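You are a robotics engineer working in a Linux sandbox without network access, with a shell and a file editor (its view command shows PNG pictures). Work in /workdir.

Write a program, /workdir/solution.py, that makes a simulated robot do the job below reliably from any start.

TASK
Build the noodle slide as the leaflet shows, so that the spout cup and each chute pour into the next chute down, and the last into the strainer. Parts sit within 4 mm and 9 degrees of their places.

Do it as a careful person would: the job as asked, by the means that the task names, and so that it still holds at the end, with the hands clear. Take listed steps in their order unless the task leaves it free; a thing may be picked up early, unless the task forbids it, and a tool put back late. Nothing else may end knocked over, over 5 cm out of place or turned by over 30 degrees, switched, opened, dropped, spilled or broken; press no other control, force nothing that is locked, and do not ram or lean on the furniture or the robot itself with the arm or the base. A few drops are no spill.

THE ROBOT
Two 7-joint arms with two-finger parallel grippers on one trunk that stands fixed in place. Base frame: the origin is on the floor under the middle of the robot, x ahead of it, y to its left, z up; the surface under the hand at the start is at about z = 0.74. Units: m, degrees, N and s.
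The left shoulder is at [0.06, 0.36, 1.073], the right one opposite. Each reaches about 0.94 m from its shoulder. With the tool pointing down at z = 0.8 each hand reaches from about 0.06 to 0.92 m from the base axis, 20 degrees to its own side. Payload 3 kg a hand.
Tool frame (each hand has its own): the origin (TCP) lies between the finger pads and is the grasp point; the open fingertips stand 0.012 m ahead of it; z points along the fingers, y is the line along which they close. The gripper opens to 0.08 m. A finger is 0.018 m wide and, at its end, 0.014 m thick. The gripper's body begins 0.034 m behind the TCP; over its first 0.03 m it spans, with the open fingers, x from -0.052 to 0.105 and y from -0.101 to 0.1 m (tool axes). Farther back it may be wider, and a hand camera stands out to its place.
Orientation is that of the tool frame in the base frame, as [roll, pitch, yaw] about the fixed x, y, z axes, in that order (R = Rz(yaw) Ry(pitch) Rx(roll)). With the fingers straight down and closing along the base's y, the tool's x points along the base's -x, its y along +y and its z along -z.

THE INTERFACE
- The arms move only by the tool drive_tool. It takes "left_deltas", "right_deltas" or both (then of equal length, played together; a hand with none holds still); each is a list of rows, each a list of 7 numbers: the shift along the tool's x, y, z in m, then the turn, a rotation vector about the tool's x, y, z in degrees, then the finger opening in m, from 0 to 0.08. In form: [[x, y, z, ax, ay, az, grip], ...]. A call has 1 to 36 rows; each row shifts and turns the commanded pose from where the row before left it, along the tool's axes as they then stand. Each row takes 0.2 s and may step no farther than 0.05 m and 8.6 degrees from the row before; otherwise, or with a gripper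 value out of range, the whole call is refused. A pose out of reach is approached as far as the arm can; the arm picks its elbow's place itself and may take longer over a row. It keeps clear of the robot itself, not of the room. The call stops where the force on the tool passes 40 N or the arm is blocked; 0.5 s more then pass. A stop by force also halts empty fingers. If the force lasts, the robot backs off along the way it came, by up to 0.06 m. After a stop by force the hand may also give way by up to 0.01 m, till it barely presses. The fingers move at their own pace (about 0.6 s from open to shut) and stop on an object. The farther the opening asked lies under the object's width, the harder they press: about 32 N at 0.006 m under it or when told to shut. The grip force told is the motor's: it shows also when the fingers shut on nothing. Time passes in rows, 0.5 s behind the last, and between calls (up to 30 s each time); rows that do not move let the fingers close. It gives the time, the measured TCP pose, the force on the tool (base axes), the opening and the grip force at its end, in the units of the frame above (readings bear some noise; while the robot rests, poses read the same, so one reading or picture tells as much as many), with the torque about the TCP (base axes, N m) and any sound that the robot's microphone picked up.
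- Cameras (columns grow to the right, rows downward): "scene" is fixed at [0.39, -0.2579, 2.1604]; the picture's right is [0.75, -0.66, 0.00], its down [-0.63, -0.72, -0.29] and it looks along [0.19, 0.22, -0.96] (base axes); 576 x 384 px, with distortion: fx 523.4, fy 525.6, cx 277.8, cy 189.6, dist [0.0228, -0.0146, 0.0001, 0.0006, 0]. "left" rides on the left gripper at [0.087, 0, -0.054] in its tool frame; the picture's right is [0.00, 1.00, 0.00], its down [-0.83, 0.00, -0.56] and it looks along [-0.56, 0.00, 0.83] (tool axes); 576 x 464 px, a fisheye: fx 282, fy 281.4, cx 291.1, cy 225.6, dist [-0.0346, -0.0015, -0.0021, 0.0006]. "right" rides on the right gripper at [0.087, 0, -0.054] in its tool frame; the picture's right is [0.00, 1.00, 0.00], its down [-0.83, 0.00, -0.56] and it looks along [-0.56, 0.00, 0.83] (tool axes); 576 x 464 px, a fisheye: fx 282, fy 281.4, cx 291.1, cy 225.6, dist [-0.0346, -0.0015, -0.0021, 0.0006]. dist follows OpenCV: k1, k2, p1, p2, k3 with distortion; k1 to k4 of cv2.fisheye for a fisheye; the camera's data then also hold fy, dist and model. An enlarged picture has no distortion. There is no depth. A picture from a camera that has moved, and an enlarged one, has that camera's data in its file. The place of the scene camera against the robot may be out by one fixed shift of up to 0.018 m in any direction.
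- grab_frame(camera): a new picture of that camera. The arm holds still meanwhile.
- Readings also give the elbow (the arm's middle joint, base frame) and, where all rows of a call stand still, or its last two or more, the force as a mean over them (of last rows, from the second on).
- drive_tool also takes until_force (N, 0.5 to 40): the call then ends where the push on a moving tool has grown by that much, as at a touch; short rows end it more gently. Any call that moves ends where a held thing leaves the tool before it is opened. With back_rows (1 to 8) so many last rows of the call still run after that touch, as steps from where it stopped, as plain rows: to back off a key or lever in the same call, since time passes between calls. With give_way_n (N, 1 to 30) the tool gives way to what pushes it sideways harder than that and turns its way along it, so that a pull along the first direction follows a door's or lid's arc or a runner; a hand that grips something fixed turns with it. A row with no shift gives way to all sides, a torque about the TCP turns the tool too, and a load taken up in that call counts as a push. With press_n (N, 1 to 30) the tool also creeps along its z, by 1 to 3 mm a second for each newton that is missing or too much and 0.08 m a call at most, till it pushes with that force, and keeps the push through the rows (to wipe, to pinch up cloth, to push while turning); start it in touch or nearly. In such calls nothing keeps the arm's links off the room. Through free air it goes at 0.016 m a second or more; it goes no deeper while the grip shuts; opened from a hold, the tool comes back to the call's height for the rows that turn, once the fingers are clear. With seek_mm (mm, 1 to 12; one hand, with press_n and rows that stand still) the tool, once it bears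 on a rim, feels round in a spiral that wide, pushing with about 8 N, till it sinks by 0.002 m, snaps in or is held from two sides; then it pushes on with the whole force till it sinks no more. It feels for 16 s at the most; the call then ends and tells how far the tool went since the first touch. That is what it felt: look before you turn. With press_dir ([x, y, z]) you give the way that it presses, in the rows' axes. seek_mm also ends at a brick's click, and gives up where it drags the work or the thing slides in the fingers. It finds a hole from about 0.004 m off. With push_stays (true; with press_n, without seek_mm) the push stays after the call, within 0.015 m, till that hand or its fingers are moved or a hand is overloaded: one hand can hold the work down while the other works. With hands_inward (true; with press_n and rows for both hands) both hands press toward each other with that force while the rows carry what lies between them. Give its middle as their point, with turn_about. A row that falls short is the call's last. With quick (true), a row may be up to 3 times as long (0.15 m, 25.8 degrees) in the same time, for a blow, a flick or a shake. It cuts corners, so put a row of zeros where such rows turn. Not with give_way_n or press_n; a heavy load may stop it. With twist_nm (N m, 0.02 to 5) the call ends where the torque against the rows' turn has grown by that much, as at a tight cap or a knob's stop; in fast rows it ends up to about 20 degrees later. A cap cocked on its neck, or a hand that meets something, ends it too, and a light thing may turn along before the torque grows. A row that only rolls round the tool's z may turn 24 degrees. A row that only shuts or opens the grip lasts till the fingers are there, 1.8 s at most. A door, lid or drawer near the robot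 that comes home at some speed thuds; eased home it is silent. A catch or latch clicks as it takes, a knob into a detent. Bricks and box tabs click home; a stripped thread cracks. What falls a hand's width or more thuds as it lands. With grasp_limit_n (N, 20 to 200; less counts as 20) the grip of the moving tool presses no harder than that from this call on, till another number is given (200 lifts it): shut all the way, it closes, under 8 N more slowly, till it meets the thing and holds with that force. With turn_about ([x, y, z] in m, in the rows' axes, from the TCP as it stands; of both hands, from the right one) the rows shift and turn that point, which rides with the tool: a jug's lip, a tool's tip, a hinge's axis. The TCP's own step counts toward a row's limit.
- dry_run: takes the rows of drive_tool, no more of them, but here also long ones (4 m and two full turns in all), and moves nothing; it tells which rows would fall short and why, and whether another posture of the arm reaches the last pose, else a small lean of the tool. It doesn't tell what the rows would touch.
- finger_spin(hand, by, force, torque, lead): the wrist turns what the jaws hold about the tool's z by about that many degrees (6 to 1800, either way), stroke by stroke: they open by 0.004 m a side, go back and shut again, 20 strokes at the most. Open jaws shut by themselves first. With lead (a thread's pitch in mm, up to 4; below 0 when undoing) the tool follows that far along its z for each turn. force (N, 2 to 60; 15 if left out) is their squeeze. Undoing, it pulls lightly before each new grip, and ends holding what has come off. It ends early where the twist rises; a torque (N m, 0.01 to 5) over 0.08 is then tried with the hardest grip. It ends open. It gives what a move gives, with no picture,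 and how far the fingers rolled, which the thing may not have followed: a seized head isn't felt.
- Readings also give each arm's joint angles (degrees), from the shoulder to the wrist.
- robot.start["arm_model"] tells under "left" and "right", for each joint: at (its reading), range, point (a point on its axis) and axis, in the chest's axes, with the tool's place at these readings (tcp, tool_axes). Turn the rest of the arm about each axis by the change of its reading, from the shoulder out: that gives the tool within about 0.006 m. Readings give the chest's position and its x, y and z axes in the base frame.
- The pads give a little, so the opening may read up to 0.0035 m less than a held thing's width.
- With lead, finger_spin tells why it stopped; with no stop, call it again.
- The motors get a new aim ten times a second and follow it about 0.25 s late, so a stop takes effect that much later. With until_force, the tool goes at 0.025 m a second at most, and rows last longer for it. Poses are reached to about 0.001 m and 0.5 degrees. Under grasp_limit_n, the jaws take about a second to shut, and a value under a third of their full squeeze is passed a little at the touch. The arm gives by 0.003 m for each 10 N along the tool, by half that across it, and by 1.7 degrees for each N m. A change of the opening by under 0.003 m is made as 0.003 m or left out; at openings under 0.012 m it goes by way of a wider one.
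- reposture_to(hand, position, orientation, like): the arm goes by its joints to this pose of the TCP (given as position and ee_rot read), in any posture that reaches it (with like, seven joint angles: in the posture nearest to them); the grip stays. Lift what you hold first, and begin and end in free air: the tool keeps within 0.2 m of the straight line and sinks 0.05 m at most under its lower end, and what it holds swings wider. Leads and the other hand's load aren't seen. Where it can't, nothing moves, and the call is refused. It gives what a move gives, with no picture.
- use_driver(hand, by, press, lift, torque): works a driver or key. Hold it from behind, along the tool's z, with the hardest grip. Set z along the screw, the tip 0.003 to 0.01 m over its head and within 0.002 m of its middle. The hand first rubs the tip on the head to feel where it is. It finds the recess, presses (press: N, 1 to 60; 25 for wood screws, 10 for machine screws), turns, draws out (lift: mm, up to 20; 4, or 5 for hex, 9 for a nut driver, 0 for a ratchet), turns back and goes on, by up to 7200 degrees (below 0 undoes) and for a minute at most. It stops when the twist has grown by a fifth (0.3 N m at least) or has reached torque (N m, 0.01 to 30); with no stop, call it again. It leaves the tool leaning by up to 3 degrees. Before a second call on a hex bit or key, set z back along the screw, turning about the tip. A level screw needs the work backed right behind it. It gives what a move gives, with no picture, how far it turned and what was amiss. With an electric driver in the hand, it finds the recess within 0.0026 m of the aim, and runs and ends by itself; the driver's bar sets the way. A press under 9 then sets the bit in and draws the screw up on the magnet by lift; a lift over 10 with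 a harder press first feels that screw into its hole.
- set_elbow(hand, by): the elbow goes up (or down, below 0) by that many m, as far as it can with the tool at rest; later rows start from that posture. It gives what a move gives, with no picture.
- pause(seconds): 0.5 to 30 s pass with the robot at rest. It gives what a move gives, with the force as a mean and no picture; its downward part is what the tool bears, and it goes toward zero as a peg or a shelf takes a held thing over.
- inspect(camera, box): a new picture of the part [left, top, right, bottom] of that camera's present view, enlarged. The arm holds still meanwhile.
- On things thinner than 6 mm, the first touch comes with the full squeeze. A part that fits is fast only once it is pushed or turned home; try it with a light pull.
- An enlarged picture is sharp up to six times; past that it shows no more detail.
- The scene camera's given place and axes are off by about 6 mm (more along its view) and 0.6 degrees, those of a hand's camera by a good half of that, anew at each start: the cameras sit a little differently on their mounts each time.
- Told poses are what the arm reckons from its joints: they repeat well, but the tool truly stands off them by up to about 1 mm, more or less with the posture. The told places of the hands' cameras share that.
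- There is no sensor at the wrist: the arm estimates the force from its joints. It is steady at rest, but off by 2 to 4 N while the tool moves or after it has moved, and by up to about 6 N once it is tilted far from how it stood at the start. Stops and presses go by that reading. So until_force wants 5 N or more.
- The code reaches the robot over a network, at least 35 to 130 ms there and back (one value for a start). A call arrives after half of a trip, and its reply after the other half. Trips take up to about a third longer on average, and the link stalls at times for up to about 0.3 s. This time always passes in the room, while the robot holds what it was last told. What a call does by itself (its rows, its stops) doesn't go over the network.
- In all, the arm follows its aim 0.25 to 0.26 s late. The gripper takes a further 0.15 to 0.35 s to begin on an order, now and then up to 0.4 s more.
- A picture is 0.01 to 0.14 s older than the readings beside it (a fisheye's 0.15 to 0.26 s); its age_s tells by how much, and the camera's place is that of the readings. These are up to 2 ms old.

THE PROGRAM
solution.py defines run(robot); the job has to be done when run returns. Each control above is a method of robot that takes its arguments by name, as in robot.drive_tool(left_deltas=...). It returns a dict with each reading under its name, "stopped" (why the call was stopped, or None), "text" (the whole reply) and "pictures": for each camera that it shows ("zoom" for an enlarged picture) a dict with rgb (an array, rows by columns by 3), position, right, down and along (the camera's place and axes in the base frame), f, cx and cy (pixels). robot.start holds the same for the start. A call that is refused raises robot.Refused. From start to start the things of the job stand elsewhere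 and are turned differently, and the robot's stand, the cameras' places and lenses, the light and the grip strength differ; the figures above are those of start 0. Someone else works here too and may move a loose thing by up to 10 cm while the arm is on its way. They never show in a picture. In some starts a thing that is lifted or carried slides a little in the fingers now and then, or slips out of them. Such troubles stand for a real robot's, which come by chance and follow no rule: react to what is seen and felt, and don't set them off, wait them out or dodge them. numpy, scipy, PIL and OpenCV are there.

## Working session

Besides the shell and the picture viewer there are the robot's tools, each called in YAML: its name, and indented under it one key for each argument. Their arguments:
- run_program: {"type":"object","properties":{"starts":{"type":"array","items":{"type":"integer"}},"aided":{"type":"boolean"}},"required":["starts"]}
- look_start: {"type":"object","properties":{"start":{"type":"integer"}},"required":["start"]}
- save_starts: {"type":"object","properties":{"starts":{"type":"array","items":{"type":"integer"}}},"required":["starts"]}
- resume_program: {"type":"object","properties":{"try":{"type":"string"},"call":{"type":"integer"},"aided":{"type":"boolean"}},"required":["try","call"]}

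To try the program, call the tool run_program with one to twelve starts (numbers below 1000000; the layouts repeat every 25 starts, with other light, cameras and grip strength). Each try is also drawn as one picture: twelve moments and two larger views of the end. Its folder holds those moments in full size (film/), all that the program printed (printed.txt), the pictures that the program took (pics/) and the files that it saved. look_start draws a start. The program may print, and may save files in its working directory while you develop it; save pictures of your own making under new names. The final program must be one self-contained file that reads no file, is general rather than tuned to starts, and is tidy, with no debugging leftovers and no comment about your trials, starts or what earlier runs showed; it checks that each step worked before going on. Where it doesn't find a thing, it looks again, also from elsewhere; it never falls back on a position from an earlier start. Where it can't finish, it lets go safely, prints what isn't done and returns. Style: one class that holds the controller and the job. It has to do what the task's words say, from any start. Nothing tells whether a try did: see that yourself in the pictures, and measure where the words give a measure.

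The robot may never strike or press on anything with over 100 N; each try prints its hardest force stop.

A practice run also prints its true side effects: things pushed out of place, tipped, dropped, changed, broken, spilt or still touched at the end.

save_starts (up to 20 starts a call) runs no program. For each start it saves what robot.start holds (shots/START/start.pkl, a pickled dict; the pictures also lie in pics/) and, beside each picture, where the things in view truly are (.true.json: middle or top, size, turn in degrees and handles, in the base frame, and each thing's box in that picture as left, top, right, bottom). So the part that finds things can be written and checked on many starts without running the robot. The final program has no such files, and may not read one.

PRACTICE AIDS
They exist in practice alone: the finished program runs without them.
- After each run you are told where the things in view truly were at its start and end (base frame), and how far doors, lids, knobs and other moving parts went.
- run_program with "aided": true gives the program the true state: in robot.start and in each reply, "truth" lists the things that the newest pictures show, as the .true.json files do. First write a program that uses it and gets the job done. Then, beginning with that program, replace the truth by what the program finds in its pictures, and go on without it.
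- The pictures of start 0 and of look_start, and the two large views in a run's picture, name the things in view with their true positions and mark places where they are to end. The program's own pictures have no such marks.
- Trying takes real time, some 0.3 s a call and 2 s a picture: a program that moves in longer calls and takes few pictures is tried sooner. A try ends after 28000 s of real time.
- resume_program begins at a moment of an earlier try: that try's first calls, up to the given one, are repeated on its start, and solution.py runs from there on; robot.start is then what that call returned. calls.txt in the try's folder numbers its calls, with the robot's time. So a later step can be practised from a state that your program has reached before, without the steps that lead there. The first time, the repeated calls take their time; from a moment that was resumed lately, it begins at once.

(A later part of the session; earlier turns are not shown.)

```bash
cd /workdir && cat src/00_head.py src/10_geometry.py src/20_kit.py
```

```text
"""Builds the noodle slide with two arms, in the order of its leaflet.

Every thing is a model made of a few solids. The hand cameras find each model by its colours
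and measure it by its edges; the same solids keep the hands clear of whatever stands about.
Lengths are in m and angles in degrees, except in the models, which are given in mm.
"""
from functools import lru_cache
from itertools import islice
from types import SimpleNamespace as Record

import cv2
import numpy as np
from scipy.optimize import least_squares
from scipy.spatial.transform import Rotation

MM = 0.001
UP = np.array([0.0, 0.0, 1.0])
HANDS = ("right", "left")
TABLE_HEIGHT = 0.74
TRAY_FLOOR = 4 * MM
WIDE_OPEN = 0.08
AZIMUTH_STEP = 15


# ---------------------------------------------------------------- poses

def pose(place=(0, 0, 0), turn=(0, 0, 0)):
    """4 x 4 poses from places and rotation vectors in degrees; either may be a stack."""
    place, turn = np.broadcast_arrays(np.array(place, float), np.array(turn, float))
    out = np.tile(np.eye(4), place.shape[:-1] + (1, 1))
    matrices = Rotation.from_rotvec(np.radians(turn).reshape(-1, 3)).as_matrix()
    out[..., :3, :3] = matrices.reshape(place.shape + (3,))
    out[..., :3, 3] = place
    return out


def upright(place=(0, 0, 0), yaw=0.0):
    return pose(place, np.multiply.outer(yaw, UP))


def pointing(place=(0, 0, 0), yaw=0.0, tilt=0.0):
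    """A tool pose: fingers down, then leaned away from the camera's side, then turned."""
    return upright(place, yaw) @ pose(turn=np.multiply.outer(180.0 - np.array(tilt), [0, 1, 0]))


def raised(at, height):
    return pose(np.multiply.outer(height, UP)) @ at


def nudged(at, steps):
    """The pose after steps of a shift and a turn each, in its own axes."""
    return at @ pose(steps[..., :3], steps[..., 3:])


def inverse(at):
    return np.linalg.inv(at)


def apply(at, points):
    return np.asarray(points, float) @ at[..., :3, :3].swapaxes(-1, -2) + at[..., None, :3, 3]


def place_of(at):
    return at[..., :3, 3]


def yaw_of(at):
    return np.degrees(np.arctan2(at[..., 1, 0], at[..., 0, 0]))


def heading_of(tool):
    return np.degrees(np.arctan2(-tool[0, 1], tool[1, 1]))


def lean_of(at):
    return np.degrees(np.arccos(np.clip(at[..., 2, 2], -1, 1)))


def turn_of(at):
    return np.degrees(Rotation.from_matrix(at[..., :3, :3]).as_rotvec())


def step_between(first, second):
    """The step that nudges the first pose to the second."""
    way = inverse(first) @ second
    return np.concatenate([place_of(way), turn_of(way)], -1)


def is_near(first, second):
    step = step_between(first, second)
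    return length(step[:3]) < 7 * MM and length(step[3:]) < 7


def wrap(angle, period=360.0):
    return (angle + period / 2) % period - period / 2


def length(vectors):
    return np.sqrt(np.sum(np.square(vectors), axis=-1))


def unit(vectors):
    return vectors / (length(vectors)[..., None] + 1e-12)


def dot(first, second):
    return np.sum(first * second, axis=-1)


def spread_evenly(weights, count):
    """Indices of so many items, each drawn by its weight."""
    total = np.cumsum(weights)
    return np.searchsorted(total, (np.arange(count) + 0.5) / count * total[-1])


# ---------------------------------------------------------------- solids

def solid(outline, colour=None, place=(0, 0, 0), turn=(0, 0, 0), form="round", core=(0, 0), drawn=True):
    """A body swept round its z axis from an outline of (radius, height) pairs, all in mm.

    The colour is one name, or one for each side of the outline. The form is "round",
    "half" (only y <= 0 is there) or "square". A core stretches the body by that much to
    both sides along x and y. The edges of a drawn body are sharp enough to measure by.
    """
    outline, core = np.array(outline, float) * MM, np.array(core, float) * MM
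    reach = core + outline[:, 0].max()
    return Record(
        outline=outline, form=form, core=core, drawn=drawn, pose=pose(np.array(place) * MM, turn),
        colours=colour if isinstance(colour, tuple) else (colour,) * len(outline),
        low=np.array([-reach[0], -reach[1], outline[:, 1].min()]),
        high=np.array([reach[0], 0.0 if form == "half" else reach[1], outline[:, 1].max()]))


def block(low, high, colour=None, turn=(0, 0, 0)):
    """A box between two corners in mm, turned about its middle."""
    middle, half = np.add(high, low) / 2, np.subtract(high, low) / 2
    side = half[:2].min()
    outline = [(0, -half[2]), (side, -half[2]), (side, half[2]), (0, half[2])]
    return solid(outline, colour, middle, turn, "square", half[:2] - side)


def sides(outline):
    return zip(outline, np.roll(outline, -1, 0))


def ring(body, radius, height, spacing):
    """Evenly spaced points and their tangents on one ring of a solid."""
    if body.form == "half":
        angle = np.linspace(-np.pi, 0, 33)
        line = radius * np.stack([np.cos(angle), np.sin(angle)], 1)
    elif body.form == "square" or radius <= 0:
        line = np.array([(1, 1), (-1, 1), (-1, -1), (1, -1), (1, 1)]) * (body.core + radius)
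    else:
        angle = (np.arange(65) + 0.5) * np.pi / 32
        circle = np.stack([np.cos(angle), np.sin(angle)], 1)
        line = radius * circle + np.sign(circle) * body.core
    return along_line(np.column_stack([line, np.full(len(line), height)]), spacing)


def along_line(line, spacing):
    pieces = np.diff(line, axis=0)
    ends = np.cumsum(length(pieces))
    count = int(ends[-1] / spacing + 0.5)
    way = (np.arange(count) + 0.5) * ends[-1] / max(count, 1)
    piece = np.searchsorted(ends, way)
    tangents = unit(pieces)[piece]
    return line[piece + 1] - tangents * (ends[piece] - way)[:, None], tangents


def surface(solids, spacing):
    """Points on the solids, with their normals and colours."""
    points, normals, colours = [], [], []
    for body in solids:
        outline = body.outline.copy()
        outline[outline[:, 0] == 0, 0] = -body.core.min()
        for (first, second), colour in zip(sides(outline), body.colours):
            rows = int(np.ceil(length(second - first) / spacing))
            out, up = unit(second - first)[::-1] * [1, -1]
            for share in (np.arange(rows) + 0.5) / rows:
                on, tangents = ring(body, *(first + share * (second - first)), spacing)
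                points.append(apply(body.pose, on))
                normals.append((out * np.cross(tangents, UP) + up * UP) @ body.pose[:3, :3].T)
                colours += [colour or ""] * len(on)
    return np.concatenate(points), np.concatenate(normals), np.array(colours)


def upright_lines(body, first, second, eye):
    """The lines between two rings that show as edges: corners, cut lips and silhouettes."""
    angles, stretch = [], 1.0
    if body.form == "square" and first[0] and second[0]:
        angles, stretch = list(np.radians([45, 135, 225, 315])), 2 ** 0.5
    elif body.form == "half" and (first[0] or second[0]):
        angles = [0.0, np.pi]
    if body.form != "square" and first[0] and second[0] and second[1] > first[1] and not body.core.any():
        radius = first[0] + (second[0] - first[0]) * (eye[2] - first[1]) / (second[1] - first[1])
        if abs(radius) < length(eye[:2]):
            grazing = np.arctan2(eye[1], eye[0]) + np.array([-1, 1]) * np.arccos(radius / length(eye[:2]))
            angles += [angle for angle in grazing if body.form == "round" or np.sin(angle) < 0]
    ways = [stretch * np.array([np.cos(angle), np.sin(angle)]) for angle in angles]
    return [np.array([[*(way * radius + np.sign(way) * body.core), height] for radius, height in (first, second)])
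            for way in ways]


def edges(solids, eye, spacing):
    """Points and tangents on the drawn solids' edges, as seen from the eye."""
    points, tangents = [], []
    for body in solids:
        seen_from = apply(inverse(body.pose), eye)[0]
        for first, second in sides(body.outline) if body.drawn else ():
            pieces = [ring(body, *first, spacing)] if first[0] else []
            pieces += [along_line(line, spacing) for line in upright_lines(body, first, second, seen_from)]
            points += [apply(body.pose, on) for on, _ in pieces]
            tangents += [along @ body.pose[:3, :3].T for _, along in pieces]
    return np.concatenate(points), np.concatenate(tangents)


def solid_distance(body, points):
    """Signed distance to a solid from points in its own frame."""
    flat = np.maximum(np.abs(points[:, :2]) - body.core, 0)
    radius = flat.max(1) if body.form == "square" else length(flat)
    nearest, inside = np.full(len(points), np.inf), np.zeros(len(points), bool)
    closed = np.where((body.outline == 0) & [True, False], -1.0, body.outline)
    for (r0, z0), (r1, z1) in sides(closed):
        dr, dz, wr, wz = r1 - r0, z1 - z0, radius - r0, points[:, 2] - z0
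        share = np.clip((wr * dr + wz * dz) / (dr * dr + dz * dz), 0, 1)
        nearest = np.minimum(nearest, (wr - share * dr) ** 2 + (wz - share * dz) ** 2)
        if dz:
            inside ^= ((wz < 0) != (wz < dz)) & (wr < wz * dr / dz)
    distance = np.sqrt(nearest) * np.where(inside, -1, 1)
    return np.maximum(distance, points[:, 1]) if body.form == "half" else distance


def placed(solids, at):
    """The solids, each with the pose that takes base points into its own frame."""
    return [(body, inverse(at @ body.pose)) for body in solids]


def touches(balls, bodies):
    """Whether any of the balls (x, y, z, radius) cuts one of the placed solids."""
    low, high = (balls[:, :3] - balls[:, 3:]).min(0), (balls[:, :3] + balls[:, 3:]).max(0)
    for body, into in bodies:
        middle = (np.add(body.low, body.high) / 2 - place_of(into)) @ into[:3, :3]
        half = (body.high - body.low) / 2 @ np.abs(into[:3, :3])
        if (middle + half < low).any() or (middle - half > high).any():
            continue
        near = balls[(np.abs(balls[:, :3] - middle) < half + balls[:, 3:]).all(1)]
        if len(near) and (solid_distance(body, apply(into, near[:, :3])) < near[:, 3]).any():
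            return True
    return False


def hidden(points, eye, bodies):
    """Which points the placed solids hide from the eye."""
    out = np.zeros(len(points), bool)
    rays, distance = unit(eye - points), length(eye - points)
    for body, into in bodies:
        start, ray = apply(into, points), rays @ into[:3, :3].T + 1e-9
        to_low, to_high = (body.low - start) / ray, (body.high - start) / ray
        enter = np.maximum(np.minimum(to_low, to_high).max(1), 1.0 * MM)
        leave = np.minimum(np.maximum(to_low, to_high).min(1), distance)
        cut = np.flatnonzero((leave > enter) & ~out)
        if len(cut):
            chord = (leave - enter)[cut]
            steps = np.linspace(0, 1, int(np.clip(chord.max() / (1.5 * MM), 3, 40)))
            along = enter[cut, None] + chord[:, None] * steps
            samples = start[cut, None] + along[..., None] * ray[cut, None]
            depth = solid_distance(body, samples.reshape(-1, 3)).reshape(along.shape)
            out[cut] = depth.min(1) < -0.3 * MM
    return out


# ---------------------------------------------------------------- the kit

WIGGLE = (0, 4, -4, 0)


def cylinder(radius, low, high, colour=None, **more):
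    return solid([(0, low), (radius, low), (radius, high), (0, high)], colour, **more)


def peg(place, colour):
    return solid([(0, 0), (6.1, 0), (6.1, 12), (4.4, 15), (0, 15)], colour, place, form="square")


def gutter(outline, height, slope):
    """A half pipe of bamboo that falls along +x."""
    colours = tuple("green" if side == 1 else "cream" for side in range(len(outline)))
    lying = pose(turn=(0, slope, 0)) @ pose(turn=(0, 0, 90)) @ pose(turn=(90, 0, 0))
    return solid(outline, colours, (0, 0, height), turn_of(lying), "half")


def tray(size, colour):
    outline = [(0, 0), (12, 0), (12, 14), (9, 14), (9, 4), (0, 4)]
    return [solid(outline, colour, core=np.array(size) / 2 - 12)]


def hold(tips, width, period=AZIMUTH_STEP, cost=0.0, along=0):
    """How fingers take a part: with their tips at this height and so far along its x, closing along y or periods on."""
    return Record(tips=np.array([along, 0, tips]) * MM, width=width * MM, period=period, cost=cost)


def kind(solids, period, twists=(0,), depth=0.0, marked=False, holds=()):
    """A kind of thing.

    It looks the same again after a turn by its period (0: any turn); of a marked kind only the last solid shows
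    the turn. It sinks into its seat by its depth, at one of its twists.
    """
    return Record(solids=solids, period=period, twists=twists, depth=depth, marked=marked, holds=holds)


def pillar(height):
    solids = [cylinder(13.05, 0.4, height, "green"), peg((0, 0, height), "cream")]
    return kind(solids, period=90, twists=WIGGLE, depth=15 * MM, marked=True,
                holds=[hold(height + 2, 12, 90), hold(height - 19, 26, cost=2.0)])


PEGS = {"pump": (-110.15, 3.95), "shortest pillar": (38.0, -75.0), "short pillar": (89.9, 8.05),
        "tall pillar": (4.9, 65.95), "tallest pillar": (-105.1, 65.85)}
PILLARS = {"shortest pillar": 35, "short pillar": 84, "tall pillar": 133, "tallest pillar": 170}
STRAINER_RING = (-58.05, -64.1)
DISH_RINGS = ((-38.05, 11.9), (26.0, -4.05))
BASIN_HALF = np.array([150.0, 110.0])

BASIN = [
    solid([(0, 0), (15, 0), (15, 32), (12, 32), (12, 6), (0, 6)], "navy", core=BASIN_HALF - 15, drawn=False),
    solid([(24.5, 6.5), (28.4, 6.5), (28.7, 12.4), (25.6, 12.4)], "white", (*STRAINER_RING, 0)),
    *(solid([(0, 6.2), (15.8, 6.2), (15.2, 12.4), (0, 12.4)], "white", (*spot, 0)) for spot in PEGS.values()),
    *(peg((*spot, 12.4), "white") for spot in PEGS.values()),
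    *(solid([(17.2, 24.3), (20.7, 24.3), (21, 30.5), (17.9, 30.5)], "white", (*spot, 0)) for spot in DISH_RINGS),
    *(cylinder(20.7, 6, 24.3, "navy", place=(*spot, 0), drawn=False) for spot in DISH_RINGS)]
CHUTE = [
    gutter([(0, -75), (22.9, -75), (22.9, 75.3), (19.9, 75.3), (19.9, -71.8), (0, -71.8)], 43, 8),
    cylinder(15.2, 0, 19, "green", drawn=False)]
SPOUT_CUP = [
    solid([(0, 0.3), (16.8, 0.3), (16.8, 17.6), (26.8, 17.6), (27, 62.4), (23.8, 62.4), (24, 24.3), (0, 24.3)], "green"),
    gutter([(6.6, 27), (8, 27), (8, 52.8), (6.6, 52.8)], 41.1, 7)]
STRAINER = [solid([(0, 0.5), (22.7, 0.5), (23.7, 9.7), (31.1, 40.4), (28.3, 40.4), (21, 4.3), (0, 4.3)], "yellow")]
DISH = [solid([(0, 0), (15.2, 0), (16.2, 8.1), (22.1, 26), (19.3, 26), (13.5, 4), (0, 4)], "red")]
PUMP = [solid([(0, 0.4), (22, 0.4), (22.3, 46.3), (22.4, 51.4), (0, 51.4)], "white"), cylinder(6.9, 51.4, 54.9, "red")]
LID = [solid([(0, 0), (23, 0), (23, 7.1), (27.9, 7.1), (27.9, 11), (0, 11)], "cream"),
       solid([(0, 11), (6.6, 11), (7.7, 24.1), (0, 24.1)], "green")]
OPEN_PADS = [block((-9.2, 40.3, -5.5), (9.2, 49.1, 9.2), "dark"), block((-9.2, -49.1, -5.5), (9.2, -40.3, 9.2), "dark")]

KINDS = {
    "open pads": kind(OPEN_PADS, period=180),
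    "basin": kind(BASIN, period=360),
    "blue tray": kind(tray((300, 220), "blue"), period=180),
    "cream tray": kind(tray((230, 300), "cream"), period=180),
    "leaflet": kind([block((-2, -210, -8), (2, 210, 274), "paper", (0, 20, 0))], period=360),
    **{name: pillar(height) for name, height in PILLARS.items()},
    "chute": kind(CHUTE, period=360, twists=WIGGLE, depth=15 * MM,
                  holds=[hold(30 - 0.14 * along, 46, 180, abs(along) / 15, along) for along in range(-45, 46, 15)]),
    "spout cup": kind(SPOUT_CUP, period=360, twists=WIGGLE, depth=15 * MM, marked=True, holds=[hold(44, 54)]),
    "strainer": kind(STRAINER, period=0, depth=6 * MM, holds=[hold(28, 62)]),
    "dish": kind(DISH, period=0, depth=6 * MM, holds=[hold(14, 43)]),
    "pump": kind(PUMP, period=0, twists=range(0, 91, 5), depth=15 * MM, holds=[hold(28, 44.5)]),
    "lid": kind(LID, period=0, depth=7 * MM, holds=[hold(12.7, 15)]),
}


def seat(spot, height, yaw=0.0):
    return upright(np.array([*spot, height]) * MM, yaw)


def on_pillar(name, yaw, above=0.0):
    return seat(PEGS[name], 12 + PILLARS[name] + above, yaw)


# The leaflet's steps: which kind of part goes where, in the basin's frame.
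STEPS = [
    ("pump", seat(PEGS["pump"], 12)),
    ("strainer", seat(STRAINER_RING, 6)),
    ("dish", seat(DISH_RINGS[0], 24)),
    ("dish", seat(DISH_RINGS[1], 24)),
    ("shortest pillar", seat(PEGS["shortest pillar"], 12)),
    ("chute", on_pillar("shortest pillar", 180)),
    ("short pillar", seat(PEGS["short pillar"], 12)),
    ("chute", on_pillar("short pillar", -90)),
    ("tall pillar", seat(PEGS["tall pillar"], 12)),
    ("chute", on_pillar("tall pillar", 0)),
    ("tallest pillar", seat(PEGS["tallest pillar"], 12)),
    ("spout cup", on_pillar("tallest pillar", 0)),
    ("lid", on_pillar("tallest pillar", 0, above=55.2)),
]
FURNISHINGS = ["blue tray", "cream tray", "leaflet"]
# The table stands in a corner: a wall runs along its left side, beyond the cream tray.
WALL = [block((-300, 0, 0), (1400, 100, 2000))]
WALL_BEYOND_TRAY, NEAREST_WALL = 0.31, 0.53
TRAY_FROM_EDGE = 0.015
TABLE = placed([block((450, -1000, -60), (1400, 1000, 0))], upright(TABLE_HEIGHT * UP))
```

```bash
cd /workdir && cat src/30_arm.py
```

```text
# ---------------------------------------------------------------- the arms

UPPER_ARM, FOREARM, ELBOW_OFFSET, WRIST_OFFSET, HAND_LENGTH = 0.316, 0.384, 0.0825, 0.088, 0.207
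FINGER_BALL = 2 * MM
CAMERA = pose((0.0866, 0, -0.054), (0, -34.2, 0))


def balls_over(solids, spacing):
    """Balls (x, y, z, radius) that cover the solids' surface."""
    points = surface(solids, spacing)[0]
    return np.column_stack([points, np.full(len(points), spacing / 2)])


def balls_along(start, end, radius, count):
    return np.column_stack([np.linspace(start, end, count), np.full(count, radius)])


def moved(balls, poses):
    """The balls at each of the poses, in one list."""
    points = apply(poses, balls[:, :3]).reshape(-1, 3)
    return np.column_stack([points, np.resize(balls[:, 3], len(points))])


FINGER = balls_over([block((-9, 0, -8), (9, 14.5, 12)), block((-9, 2, -16), (9, 20, -8)),
                     block((-10, 4, -34), (10, 26, -16))], 2 * FINGER_BALL)
PALM = np.vstack([
    balls_over([block((-18, -101, -60), (18, 101, -35)), block((-29, -101, -110), (29, 101, -60))], 9 * MM),
    balls_over([block((-52, -18, -81), (-29, 18, -45)), block((81, -12, -78), (105, 12, -54), turn=(0, -34, 0))],
               6 * MM),
    balls_along((0.03, 0, -0.094), (0.083, 0, -0.075), 0.012, 7),
    balls_along((0, 0, -0.135), (0, 0, -0.27), 0.05, 6),
    balls_along((0, 0.04, -0.13), (0, 0.07, -0.13), 0.028, 3)])


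def hand_balls(opening):
    finger = FINGER + [0, opening / 2, 0, 0]
    return np.vstack([PALM, finger, finger * [1, -1, 1, 1]])


def angle_about(axis, first, second):
    return np.degrees(np.arctan2(dot(np.cross(first, second), axis), dot(first, second)))


def posture(shoulder, tools):
    """The arm with its elbow up at these tool poses: joint angles, wrist and elbow."""
    upper, lower = np.hypot(UPPER_ARM, ELBOW_OFFSET), np.hypot(FOREARM, ELBOW_OFFSET)
    along = tools[..., :3, 2]
    flange = place_of(tools) - HAND_LENGTH * along - shoulder
    forearm = unit(unit(flange) - 0.6 * UP)
    for _ in range(8):
        offset = unit(forearm - dot(forearm, along)[..., None] * along)
        wrist = flange - WRIST_OFFSET * offset
        span, outward = length(wrist), unit(wrist * [1, 1, 0])
        rise = np.arcsin(wrist[..., 2] / span)
        lift = rise + np.arccos(np.clip((upper ** 2 + span ** 2 - lower ** 2) / (2 * upper * span), -1, 1))
        drop = rise - np.arccos(np.clip((lower ** 2 + span ** 2 - upper ** 2) / (2 * lower * span), -1, 1))
        upper_slope = lift + np.arctan2(ELBOW_OFFSET, UPPER_ARM)
        lower_slope = drop - np.arctan2(ELBOW_OFFSET, FOREARM)
        forearm = np.cos(lower_slope)[..., None] * outward + np.sin(lower_slope)[..., None] * UP
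    side = -np.sign(shoulder[1])
    joints = np.stack([
        side * np.degrees(np.arctan2(outward[..., 1], outward[..., 0])),
        90 - np.degrees(upper_slope),
        np.zeros_like(span),
        np.degrees(upper_slope - lower_slope),
        side * angle_about(forearm, np.cross(UP, outward), unit(np.cross(forearm, along))),
        np.degrees(np.arccos(np.clip(dot(forearm, along), -1, 1))),
        wrap(side * angle_about(along, -offset, tools[..., :3, 0]) + 45) - 45], -1)
    elbow = upper * (np.cos(lift)[..., None] * outward + np.sin(lift)[..., None] * UP)
    return Record(joints=joints, wrist=shoulder + wrist, elbow=shoulder + elbow, hinge=unit(np.cross(forearm, along)))


def strain(joints):
    """How awkward the joint angles are: 0 at ease, infinite where they aren't safely in reach."""
    easy = np.array([(-80, 80), (-70, 75), (-1, 1), (65, 155), (-60, 60), (30, 140), (-150, 70)])
    limit = np.array([(-150, 150), (-90, 92), (-2, 2), (38, 168), (-130, 130), (11, 168), (-200, 110)])
    share = ((joints[..., None] - easy) / (limit - easy)).max(-1).clip(0)
    return np.where(share.max(-1) > 1, np.inf, share ** 2 @ [1, 1, 1, 6, 2, 3, 1.5])


def arm_balls(arm):
    """Balls over the forearm, which is wide along the wrist's hinge."""
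    middles = arm.wrist + np.linspace(0, 1, 8)[:, None, None] * (arm.elbow - arm.wrist)
    points = np.vstack([middles, middles[:3] + 0.065 * arm.hinge, middles[:3] - 0.065 * arm.hinge]).reshape(-1, 3)
    return np.column_stack([points, np.full(len(points), 0.07)])


def is_free(shoulder, tools, balls, margin, bodies):
    """Whether the arm reaches the tool poses, with the balls that ride on the tool clear of the bodies by the margin."""
    arm = posture(shoulder, tools)
    return (np.isfinite(strain(arm.joints)).all()
            and not touches(np.vstack([moved(balls + [0, 0, 0, margin], tools), arm_balls(arm)]), bodies + TABLE))


def glide(shoulder, start, end, stride=0.047):
    """Tool poses on the way from start to end; the hand turns about the upright the way that its wrist allows."""
    joints = posture(shoulder, np.array([start, end])).joints
    wrist_turn = -np.sign(shoulder[1]) * np.diff(joints[:, 0] - joints[:, 6])[0]
    spin = wrist_turn + wrap(heading_of(end) - heading_of(start) - wrist_turn)
    swing, shift = turn_of(upright(yaw=-spin) @ end @ inverse(start)), place_of(end) - place_of(start)
    count = int(max(length(shift), np.radians(abs(spin) + length(swing)) * 0.33) / stride) + 1
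    shares = np.arange(1, count + 1) / count
    poses = upright(yaw=spin * shares) @ pose(turn=np.outer(shares, swing)) @ start
    poses[:, :3, 3] = place_of(start) + np.outer(shares, shift)
    return poses


def drawn_in(shoulder, at, radius, height, plumb):
    """The tool pose at no less than this height, no farther out than the radius and, if asked, pointing down."""
    out = (place_of(at) - shoulder) * [1, 1, 0]
    at = pointing(place_of(at), heading_of(at)) if plumb else at
    return pose(-unit(out) * max(length(out) - radius, 0) + UP * max(height - at[2, 3], 0)) @ at


def route(shoulder, start, goal, balls, bodies):
    """Corners of a free way to the goal: up, across and down, as low as may be. None if there is none."""
    for height in np.arange(min(start[2, 3], goal[2, 3]), 1.3, 0.025):
        for radius, plumb in ((1.0, False), (0.76, False), (0.64, False), (0.74, True)):
            corners = [start, *(drawn_in(shoulder, at, radius, height, plumb) for at in (start, goal)), goal]
            if all(is_free(shoulder, glide(shoulder, *corners[leg:leg + 2], 0.015), balls, margin, bodies)
                   for leg, margin in ((1, 12 * MM), (0, 1 * MM), (2, 1 * MM))):
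                return [at for before, at in zip(corners, corners[1:-1]) if not np.allclose(at, before)] + [goal]
    return None


def laden(name, grip):
    """Balls over a hand that holds a part, in the tool's frame."""
    return np.vstack([hand_balls(grip.width), moved(outline_balls(name), inverse(grip.tool))])


@lru_cache(maxsize=None)
def outline_balls(name):
    return balls_over(KINDS[name].solids, 5 * MM)


@lru_cache(maxsize=None)
def grips_of(name):
    """All ways to grip a kind: the tool's pose in its frame, its width there, the opening to come by, and a cost."""
    grips, own = [], placed(KINDS[name].solids, pose())
    for way in KINDS[name].holds:
        for tilt in range(-50, 51, 10):
            rise = 12 * MM * np.cos(np.radians(tilt)) + 9 * MM * np.sin(np.radians(abs(tilt)))
            cost = way.cost + (tilt / (25 if tilt > 0 else 45)) ** 2
            for tool in pointing(way.tips + rise * UP, np.arange(0, 360, way.period), tilt):
                if not touches(moved(PALM, tool), own):
                    grips += [Record(tool=tool, width=way.width, opening=way.width + 2 * gap, cost=cost + extra)
                              for gap, extra in ((9 * MM, 0), (4 * MM, 2))]
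    return grips


def fitting_turns(name, at):
    """The poses in which a kind fits the same place."""
    return at @ upright(yaw=np.arange(0, 360, KINDS[name].period or AZIMUTH_STEP))
```

```bash
cd /workdir && cat src/40_vision.py
```

```text
# ---------------------------------------------------------------- pictures

COLOURS = ("dark", "red", "green", "yellow", "navy", "blue", "paper", "cream", "white")  # the rarer ones first
SLANTS = 6


def ramp(value, low, high):
    return np.clip((value - low) / (high - low), 0, 1)


def camera_of(picture):
    at = pose(picture["position"])
    at[:3, :3] = Rotation.from_matrix(np.stack([picture[way] for way in ("right", "down", "along")], 1)).as_matrix()
    return at


def lens_of(picture):
    return Record(fx=float(picture["f"]), fy=float(picture["fy"]), cx=float(picture["cx"]), cy=float(picture["cy"]),
                  k=[float(each) for each in picture["dist"]])


def white_of(rgb):
    """The logarithm of white's red, green and blue, by the gripper's grey body at the picture's foot."""
    return np.log(np.median(rgb[425:455, 200:380].reshape(-1, 3), 0) + 8.0) + [0.32, 0.37, 0.42]


def colour_maps(rgb, white):
    """How well each pixel matches each colour."""
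    logs = np.log(cv2.GaussianBlur(rgb.astype(np.float32), (0, 0), 0.7) + 8) - white.astype(np.float32)
    warm, cool, light = logs[..., 0] - logs[..., 1], logs[..., 2] - logs[..., 1], logs.mean(-1)
    plain = ramp(abs(warm - 0.02), 0.14, 0.07)
    grey = plain * ramp(abs(cool - 0.01), 0.15, 0.07)
    maps = {
        "dark": ramp(light, -0.7, -1.4),
        "red": ramp(warm + cool, 0.15, 0.45),
        "green": ramp(warm, -0.02, -0.12) * ramp(cool, -0.15, -0.35),
        "yellow": ramp(warm, 0.03, 0.1) * ramp(warm + cool, -0.12, -0.28),
        "navy": ramp(cool - warm, 0.12, 0.28) * ramp(light, -0.35, -0.6),
        "blue": ramp(cool - warm, 0.07, 0.17) * ramp(light, -0.8, -0.5),
        "paper": grey * ramp(light, -0.4, -0.15),
        "cream": plain * ramp(cool, -0.03, -0.1) * ramp(cool, -0.65, -0.45) * ramp(light, -1.3, -0.7),
        "white": grey * ramp(light, -0.9, -0.3)}
    return np.uint8([maps[name] * 255 for name in COLOURS])


def gradients(rgb):
    """The picture's slopes to the right and downward, as shares of the brightness about."""
    smooth = cv2.GaussianBlur(rgb.astype(np.float32), (0, 0), 0.9)
    about = 8 * (cv2.GaussianBlur(smooth.mean(-1), (0, 0), 6)[..., None] * 0.5 + 90)
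    return cv2.Sobel(smooth, -1, 1, 0) / about, cv2.Sobel(smooth, -1, 0, 1) / about


def edge_maps(right, down):
    """Thin edges, sorted by the slant of their normals."""
    angle = 0.5 * np.arctan2(2 * dot(right, down), dot(right, right) - dot(down, down))
    strength = np.sqrt(dot(right, right) + dot(down, down))
    rows, columns = np.indices(angle.shape, np.float32)
    beside = [cv2.remap(strength, columns + way * np.cos(angle), rows + way * np.sin(angle), cv2.INTER_LINEAR)
              for way in (-1, 1)]
    thin = ramp(strength, 0.012, 0.045) * (strength >= np.maximum(*beside))
    misses = [abs(wrap(np.degrees(angle) - slant * 180 / SLANTS, 180)) for slant in range(SLANTS)]
    return np.uint8([thin * ramp(miss, 35, 20) * 255 for miss in misses])


def blurred(view, blur):
    """The colour maps, then the edge maps, as rows of pixels, spread by about so many pixels."""
    spread = 2.0 ** int(np.clip(np.round(np.log2(max(blur, 1))), 0, 3))
    if spread not in view.spread:
        maps = [cv2.GaussianBlur(each, (0, 0), 0.6 * spread) for each in view.colours]
        maps += [cv2.convertScaleAbs(cv2.GaussianBlur(each * np.float32(2.5 * spread), (0, 0), spread))
                 for each in view.edges]
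        view.spread[spread] = np.reshape(maps, (len(maps), -1))
    return view.spread[spread]


def project(view, points, poses):
    """Columns and rows in a fisheye picture of a thing's points, for each of its poses."""
    into = (inverse(view.camera) @ poses)[..., :3, :].astype(np.float32)
    local = into.reshape(-1, 4) @ np.vstack([points.T, np.ones(len(points))]).astype(np.float32)
    x, y, z = np.moveaxis(local.reshape(*into.shape[:-1], len(points)), -2, 0)
    aside = np.sqrt(x * x + y * y + 1e-12)
    angle = np.arctan2(aside, z)
    square, lens = angle * angle, view.lens
    scale = angle * (1 + square * (lens.k[0] + square * (lens.k[1] + square * (lens.k[2] + square * lens.k[3])))) / aside
    return x * scale * lens.fx + lens.cx, y * scale * lens.fy + lens.cy


def pixels(view, columns, rows):
    """Flat indices of these pixels; the picture's border stands for all beyond it."""
    height, width = view.free.shape
    return (np.clip(rows + 0.5, 0, height - 1).astype(np.int32) * width
            + np.clip(columns + 0.5, 0, width - 1).astype(np.int32))


def in_sight(view, points, at):
    return view.free.ravel()[pixels(view, *project(view, points, at))]


def lens_circle(lens, shape):
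    free = np.zeros(shape, np.uint8)
    cv2.circle(free, (int(lens.cx), int(lens.cy)), int(lens.fx), 1, -1)
    free[:3], free[-3:], free[:, :3], free[:, -3:] = 0, 0, 0, 0
    return free.astype(bool)


def unmasked(view):
    return Record(**{**vars(view), "free": lens_circle(view.lens, view.free.shape)})


def without(view, balls):
    """The view less the pixels that the balls cover."""
    free = view.free.astype(np.uint8)
    distance = length(balls[:, :3] - place_of(view.camera))
    shown = distance > 4 * balls[:, 3]
    radii = view.lens.fx * balls[shown, 3] / distance[shown] * 1.3
    for column, row, radius in zip(*project(view, balls[shown, :3], pose()), radii):
        cv2.circle(free, (int(column), int(row)), int(radius) + 1, 0, -1)
    return Record(**{**vars(view), "free": free.astype(bool)})


# ---------------------------------------------------------------- matching models to pictures

@lru_cache(maxsize=None)
def model(name, mark=False):
    """A kind's solids with samples of their surface; with mark, only the solid that shows its turn."""
    solids = KINDS[name].solids[-1:] if mark else KINDS[name].solids
    rough = surface(solids, 4 * MM)[0]
    size = length(np.ptp(rough, axis=0))
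    points, normals, colours = surface(solids, float(np.clip(size / 60, 1.0 * MM, 4 * MM)))
    return Record(solids=solids, own=placed(KINDS[name].solids, pose()), size=size, points=points, normals=normals,
                  colours=colours, palette=sorted(set(colours), key=COLOURS.index),
                  middle=(rough.min(0) + rough.max(0)) / 2)


def sketch(shape, eye, per_colour, spacing):
    """What an eye in a model's frame sees of it: coloured points, and points on edges with tangents."""
    facing = dot(shape.normals, unit(eye - shape.points)).clip(0)
    patches, areas = [], []
    for colour in shape.palette:
        weights = facing * (shape.colours == colour) + 1e-12
        points = shape.points[spread_evenly(weights, 2 * per_colour)]
        shown = ~hidden(points, eye, shape.own)
        patches.append(points[spread_evenly(shown + 1e-9, per_colour)])
        areas.append(weights.sum() * shown.mean())
    points, tangents = edges(shape.solids, eye, spacing)
    shown = (length(np.cross(tangents, unit(points - eye))) > 0.3) & ~hidden(points, eye, shape.own)
    say = np.diag(ramp(np.array(areas) / (sum(areas) + 1.0), 0.0, 0.03))
    return Record(patches=np.vstack(patches), says=np.repeat(say, per_colour, 0), points=points[shown],
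                  tangents=tangents[shown],
                  channels=np.repeat([COLOURS.index(colour) for colour in shape.palette], per_colour))


@lru_cache(maxsize=None)
def stock_sketch(name, mark, azimuth, elevation):
    shape = model(name, mark)
    eye = shape.middle + apply(upright(yaw=azimuth) @ pose(turn=(0, -elevation, 0)), [0.3, 0, 0])[0]
    drawn = sketch(shape, eye, 24, shape.size / 35)
    every = slice(None, None, len(drawn.points) // 110 + 1)
    drawn.points, drawn.tangents = drawn.points[every], drawn.tangents[every]
    return drawn


def edge_normals(view, drawn, poses):
    """Where a sketch's edge points show, and the angles of their normals there."""
    columns, rows = project(view, drawn.points, poses)
    next_columns, next_rows = project(view, drawn.points + 0.5 * MM * drawn.tangents, poses)
    return columns, rows, np.arctan2(next_columns - columns, rows - next_rows)


def evidence(view, drawn, poses, blur, with_edges=True):
    """For each pose, what the view shows of a sketch's colours and edges, and what it could show."""
    maps, free = blurred(view, blur), view.free.ravel()
    out = np.zeros((2, len(poses), drawn.says.shape[1] + 1))
    at = pixels(view, *project(view, drawn.patches, poses))
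    out[:, :, :-1] = (maps[drawn.channels, at] * free[at]) @ drawn.says / 255, free[at] @ drawn.says
    if with_edges:
        columns, rows, angles = edge_normals(view, drawn, poses)
        at, slants = pixels(view, columns, rows), np.round(angles / np.pi * SLANTS).astype(int) % SLANTS
        out[:, :, -1] = (maps[len(COLOURS) + slants, at] * free[at]).sum(1) / 255, free[at].sum(1)
    return out


def likeness(found):
    """From 0 to 1, the agreement in colours times that in edges; what is hardly seen counts little."""
    means = (found[0] + 1.2) / (found[1] + 6)
    return np.exp(np.log(means[:, :-1]).mean(1)) * means[:, -1]


def rough_likeness(name, poses, views, vagueness, mark=False, with_edges=True):
    """The likeness of a kind at many poses, by stock sketches and with edges spread by the vagueness."""
    shape = model(name, mark)
    found = np.zeros((2, len(poses), len(shape.palette) + 1))
    for view in views:
        way = np.einsum("ni,nij->nj", place_of(view.camera) - place_of(poses), poses[:, :3, :3]) - shape.middle
        azimuth = np.round(np.degrees(np.arctan2(way[:, 1], way[:, 0])) / 15) * 15
        elevation = np.round(np.degrees(np.arcsin(unit(way)[:, 2])) / 15) * 15
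        sides_seen, which = np.unique(azimuth + 1j * elevation, return_inverse=True)
        blur = vagueness * view.lens.fx / np.median(length(way))
        for index, side in enumerate(sides_seen):
            chosen = np.flatnonzero(which == index)
            drawn = stock_sketch(name, mark, side.real, side.imag)
            found[:, chosen] += evidence(view, drawn, poses[chosen], blur, with_edges)
    return likeness(found)


def settle(name, pivots, inner, views, play, tries):
    """The likest place near each pivot, by a random search that narrows. The kind stands at inner from its pivot."""
    chance = np.random.default_rng(0)
    lever = length(apply(inner, model(name).middle)[0]) + model(name).size / 4
    vagueness, shrink = max(*play[:3], np.radians(min(play[3:].max(), 10)) * lever / 2), 1.0
    while True:
        steps = chance.normal(size=(len(pivots), tries, 6)) * play * shrink
        steps[:, 0] = 0
        tried = nudged(pivots[:, None], steps)
        scores = rough_likeness(name, tried.reshape(-1, 4, 4) @ inner, views, 0.6 * vagueness * shrink)
        scores = scores.reshape(-1, tries)
        pivots = tried[np.arange(len(pivots)), scores.argmax(1)]
        shrink *= 0.7
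        if vagueness * shrink < 0.6 * MM:
            return pivots, scores.max(1)


def exact_sketch(name, at, view, others, mark=False):
    """A kind's sketch for one view, less what the hand and the other things hide."""
    shape, eye = model(name, mark), place_of(view.camera)
    own_eye = apply(inverse(at), eye)[0]
    scale = view.lens.fx / length(own_eye - shape.middle)
    drawn = sketch(shape, own_eye, 60, min(2.2 / scale, shape.size / 25))
    shown = [in_sight(view, points, at) & ~hidden(apply(at, points), eye, others)
             for points in (drawn.patches, drawn.points)]
    return Record(patches=drawn.patches, channels=drawn.channels, says=drawn.says * shown[0][:, None],
                  points=drawn.points[shown[1]], tangents=drawn.tangents[shown[1]], view=view, scale=scale,
                  share=shown[1].sum() / max(len(shown[1]), 1))


def edge_misses(drawn, at, reach):
    """For a sketch's edge points: where they are, the way across them, and how far that way an edge shows."""
    view, points = drawn.view, apply(at, drawn.points)
    across = unit(np.cross(drawn.tangents @ at[:3, :3].T, points - place_of(view.camera)))
    steps = np.linspace(-reach, reach, 17)
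    lines = [np.float32(here[:, None] + (there - here)[:, None] * steps / reach)
             for here, there in zip(project(view, points, pose()), project(view, points + reach * across, pose()))]
    right, down = (cv2.remap(slope, *lines, cv2.INTER_LINEAR) for slope in view.gradients)
    angles = edge_normals(view, drawn, at)[2][:, None, None]
    strength = length(right * np.cos(angles) + down * np.sin(angles))
    askew = length(down * np.cos(angles) - right * np.sin(angles))
    before, middle, after = strength[:, :-2], strength[:, 1:-1], strength[:, 2:]
    peaks = (middle > before) & (middle >= after) & (middle > 0.015) & (askew[:, 1:-1] < 0.5 * middle)
    best = np.argmax(peaks * np.sqrt(middle) * np.exp(-2 * (steps[1:-1] / reach) ** 2), 1)
    before, middle, after, found = (values[np.arange(len(best)), best] for values in (before, middle, after, peaks))
    miss = steps[best + 1] + 0.5 * (before - after) / (before - 2 * middle + after - 1e-9) * (steps[1] - steps[0])
    weight = np.minimum(middle / 0.06, 1) / (1 + (2.5 * miss / reach) ** 2) ** 2
    return points[found], across[found], miss[found], weight[found]


def sharpen(sketches, pivot, inner, expected, play):
    """The pivot that lays the sketches' edges on the views', held to the expected one by its play, and its doubt.

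    Blur and shade make a thing look a little larger or smaller, so each view may swell it by a fraction of a mm.
    """
    stiffness = np.diag(play ** -2.0)
    for reach in (4.0, 3.0, 3.0, 2.2, 2.2, 2.2):
        normal, pull = stiffness.copy(), stiffness @ step_between(pivot, expected)
        for drawn in sketches:
            points, across, miss, weight = edge_misses(drawn, pivot @ inner, reach / drawn.scale)
            if len(points) > 5:
                points, across = apply(inverse(pivot), points), across @ pivot[:3, :3]
                swell = dot(across, points - points.mean(0))
                rows = np.column_stack([across, np.radians(np.cross(points, across)), miss, unit(swell) * len(swell) ** 0.5])
                sums = rows.T * weight * (drawn.scale / 1.2) ** 2 @ rows
                sums -= np.outer(sums[7], sums[7]) / (sums[7, 7] + (0.4 * MM) ** -2)
                normal += sums[:6, :6]
                pull += sums[:6, 6]
        pivot = nudged(pivot, np.linalg.solve(normal, pull))
    return pivot, np.linalg.inv(normal)


def measure(name, expected, views, others, play, pivot=None):
    """A kind's pose near an expected one, its doubt, its likeness and how much of it the best view shows.

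    The play, in mm and degrees, tells how far it may have shifted along and turned about the pivot's axes.
    """
    pivot = upright(place_of(expected)) if pivot is None else pivot
    inner, play = inverse(pivot) @ expected, np.multiply(play, [MM, MM, MM, 1, 1, 1])
    rough = settle(name, pivot[None], inner, views, play * 0.7, 150)[0][0]
    sketches = [exact_sketch(name, rough @ inner, view, others) for view in views]
    fine, doubt = sharpen([drawn for drawn in sketches if len(drawn.points)], rough, inner, pivot, play)
    found = sum(evidence(drawn.view, drawn, (fine @ inner)[None], 1) for drawn in sketches)
    return Record(pose=fine @ inner, doubt=doubt, likeness=likeness(found)[0],
                  share=max(drawn.share for drawn in sketches))


def best_fit(name, expected, views, others, plays, pivot=None):
    """Measures with more and more play; a looser fit counts only if it is clearly the better one."""
    fits = [measure(name, expected, views, others, play, pivot) for play in plays]
    return fits[np.argmax([fit.likeness / 1.2 ** index for index, fit in enumerate(fits)])]


def is_gone(name, at, view, others):
    """Whether a kind's rarest colour is plainly missing from where a near view should show it."""
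    found = evidence(view, exact_sketch(name, at, view, others), at[None], 2, with_edges=False)
    shown, possible = found[:, 0, 0]
    return length(place_of(view.camera) - place_of(at)) < 0.3 and shown < 0.15 * possible - 4


def turned_by_mark(name, at, views):
    """The pose turned about its own axis to where the kind's mark shows best."""
    turned = at @ upright(yaw=np.arange(-0.5, 0.5, 1 / 120) * KINDS[name].period)
    return turned[np.argmax(rough_likeness(name, turned, views, 1.2 * MM, mark=True))]


def examine(name, at, views, others):
    """Measures a standing thing in the nearest views that show it."""
    views = sorted(views, key=lambda view: length(place_of(view.camera) - place_of(at))
                   + (in_sight(view, model(name).points[::20], at).mean() < 0.3))[:3]
    play = (3, 3, 0.7, 0.1, 0.1, 3 if KINDS[name].period else 0.01)
    if KINDS[name].marked:
        at = turned_by_mark(name, measure(name, at, views, others, play).pose, views)
    return measure(name, at, views, others, play)


def near_its_colour(name, spots, views):
    """Which spots have the kind's rarest colour close by, in most of the views that show them."""
    shape = model(name)
    channel = COLOURS.index(shape.palette[0])
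    middles = spots + shape.middle * UP
    votes, voters = np.zeros((2, len(spots)))
    for view in views:
        gaps = cv2.distanceTransform(np.uint8((view.colours[channel] < 150) | ~view.free), cv2.DIST_L2, 3).ravel()
        at = pixels(view, *project(view, middles, pose()))
        shown = view.free.ravel()[at]
        votes += shown & (gaps[at] / view.lens.fx * length(middles - place_of(view.camera)) < 0.03)
        voters += shown
    return votes > 0.45 * voters


def search(name, spots, turns, step, views):
    """Of a kind's turned poses on a grid of spots, the few that settle into the best likeness."""
    spots = spots[near_its_colour(name, spots, views)]
    if not len(spots):
        return []
    poses = (pose(spots)[:, None] @ turns).reshape(-1, 4, 4)
    match = rough_likeness(name, poses, views, 0.6 * step, with_edges=False)
    poses = poses[np.argsort(-match)[:4000]]
    match = rough_likeness(name, poses, views, 0.6 * step)
    extent = apply(poses, np.array([[-1, 0, 0], [1, 0, 0]]) * model(name).size / 3 * (KINDS[name].period > 90))
    seeds = []
    while len(seeds) < 25 and match.max() > 0:
        seeds.append(poses[np.argmax(match)])
        match[length(extent - extent[np.argmax(match)]).max(1) < 2.5 * step] = 0
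    play = np.array([step, step, 1 * MM, 0, 0, np.degrees(2.5 * step / model(name).size)]) * 0.7
    seeds, match = settle(name, np.array(seeds), pose(), views, play, 30)
    return seeds[np.argsort(-match)[:3]]
```

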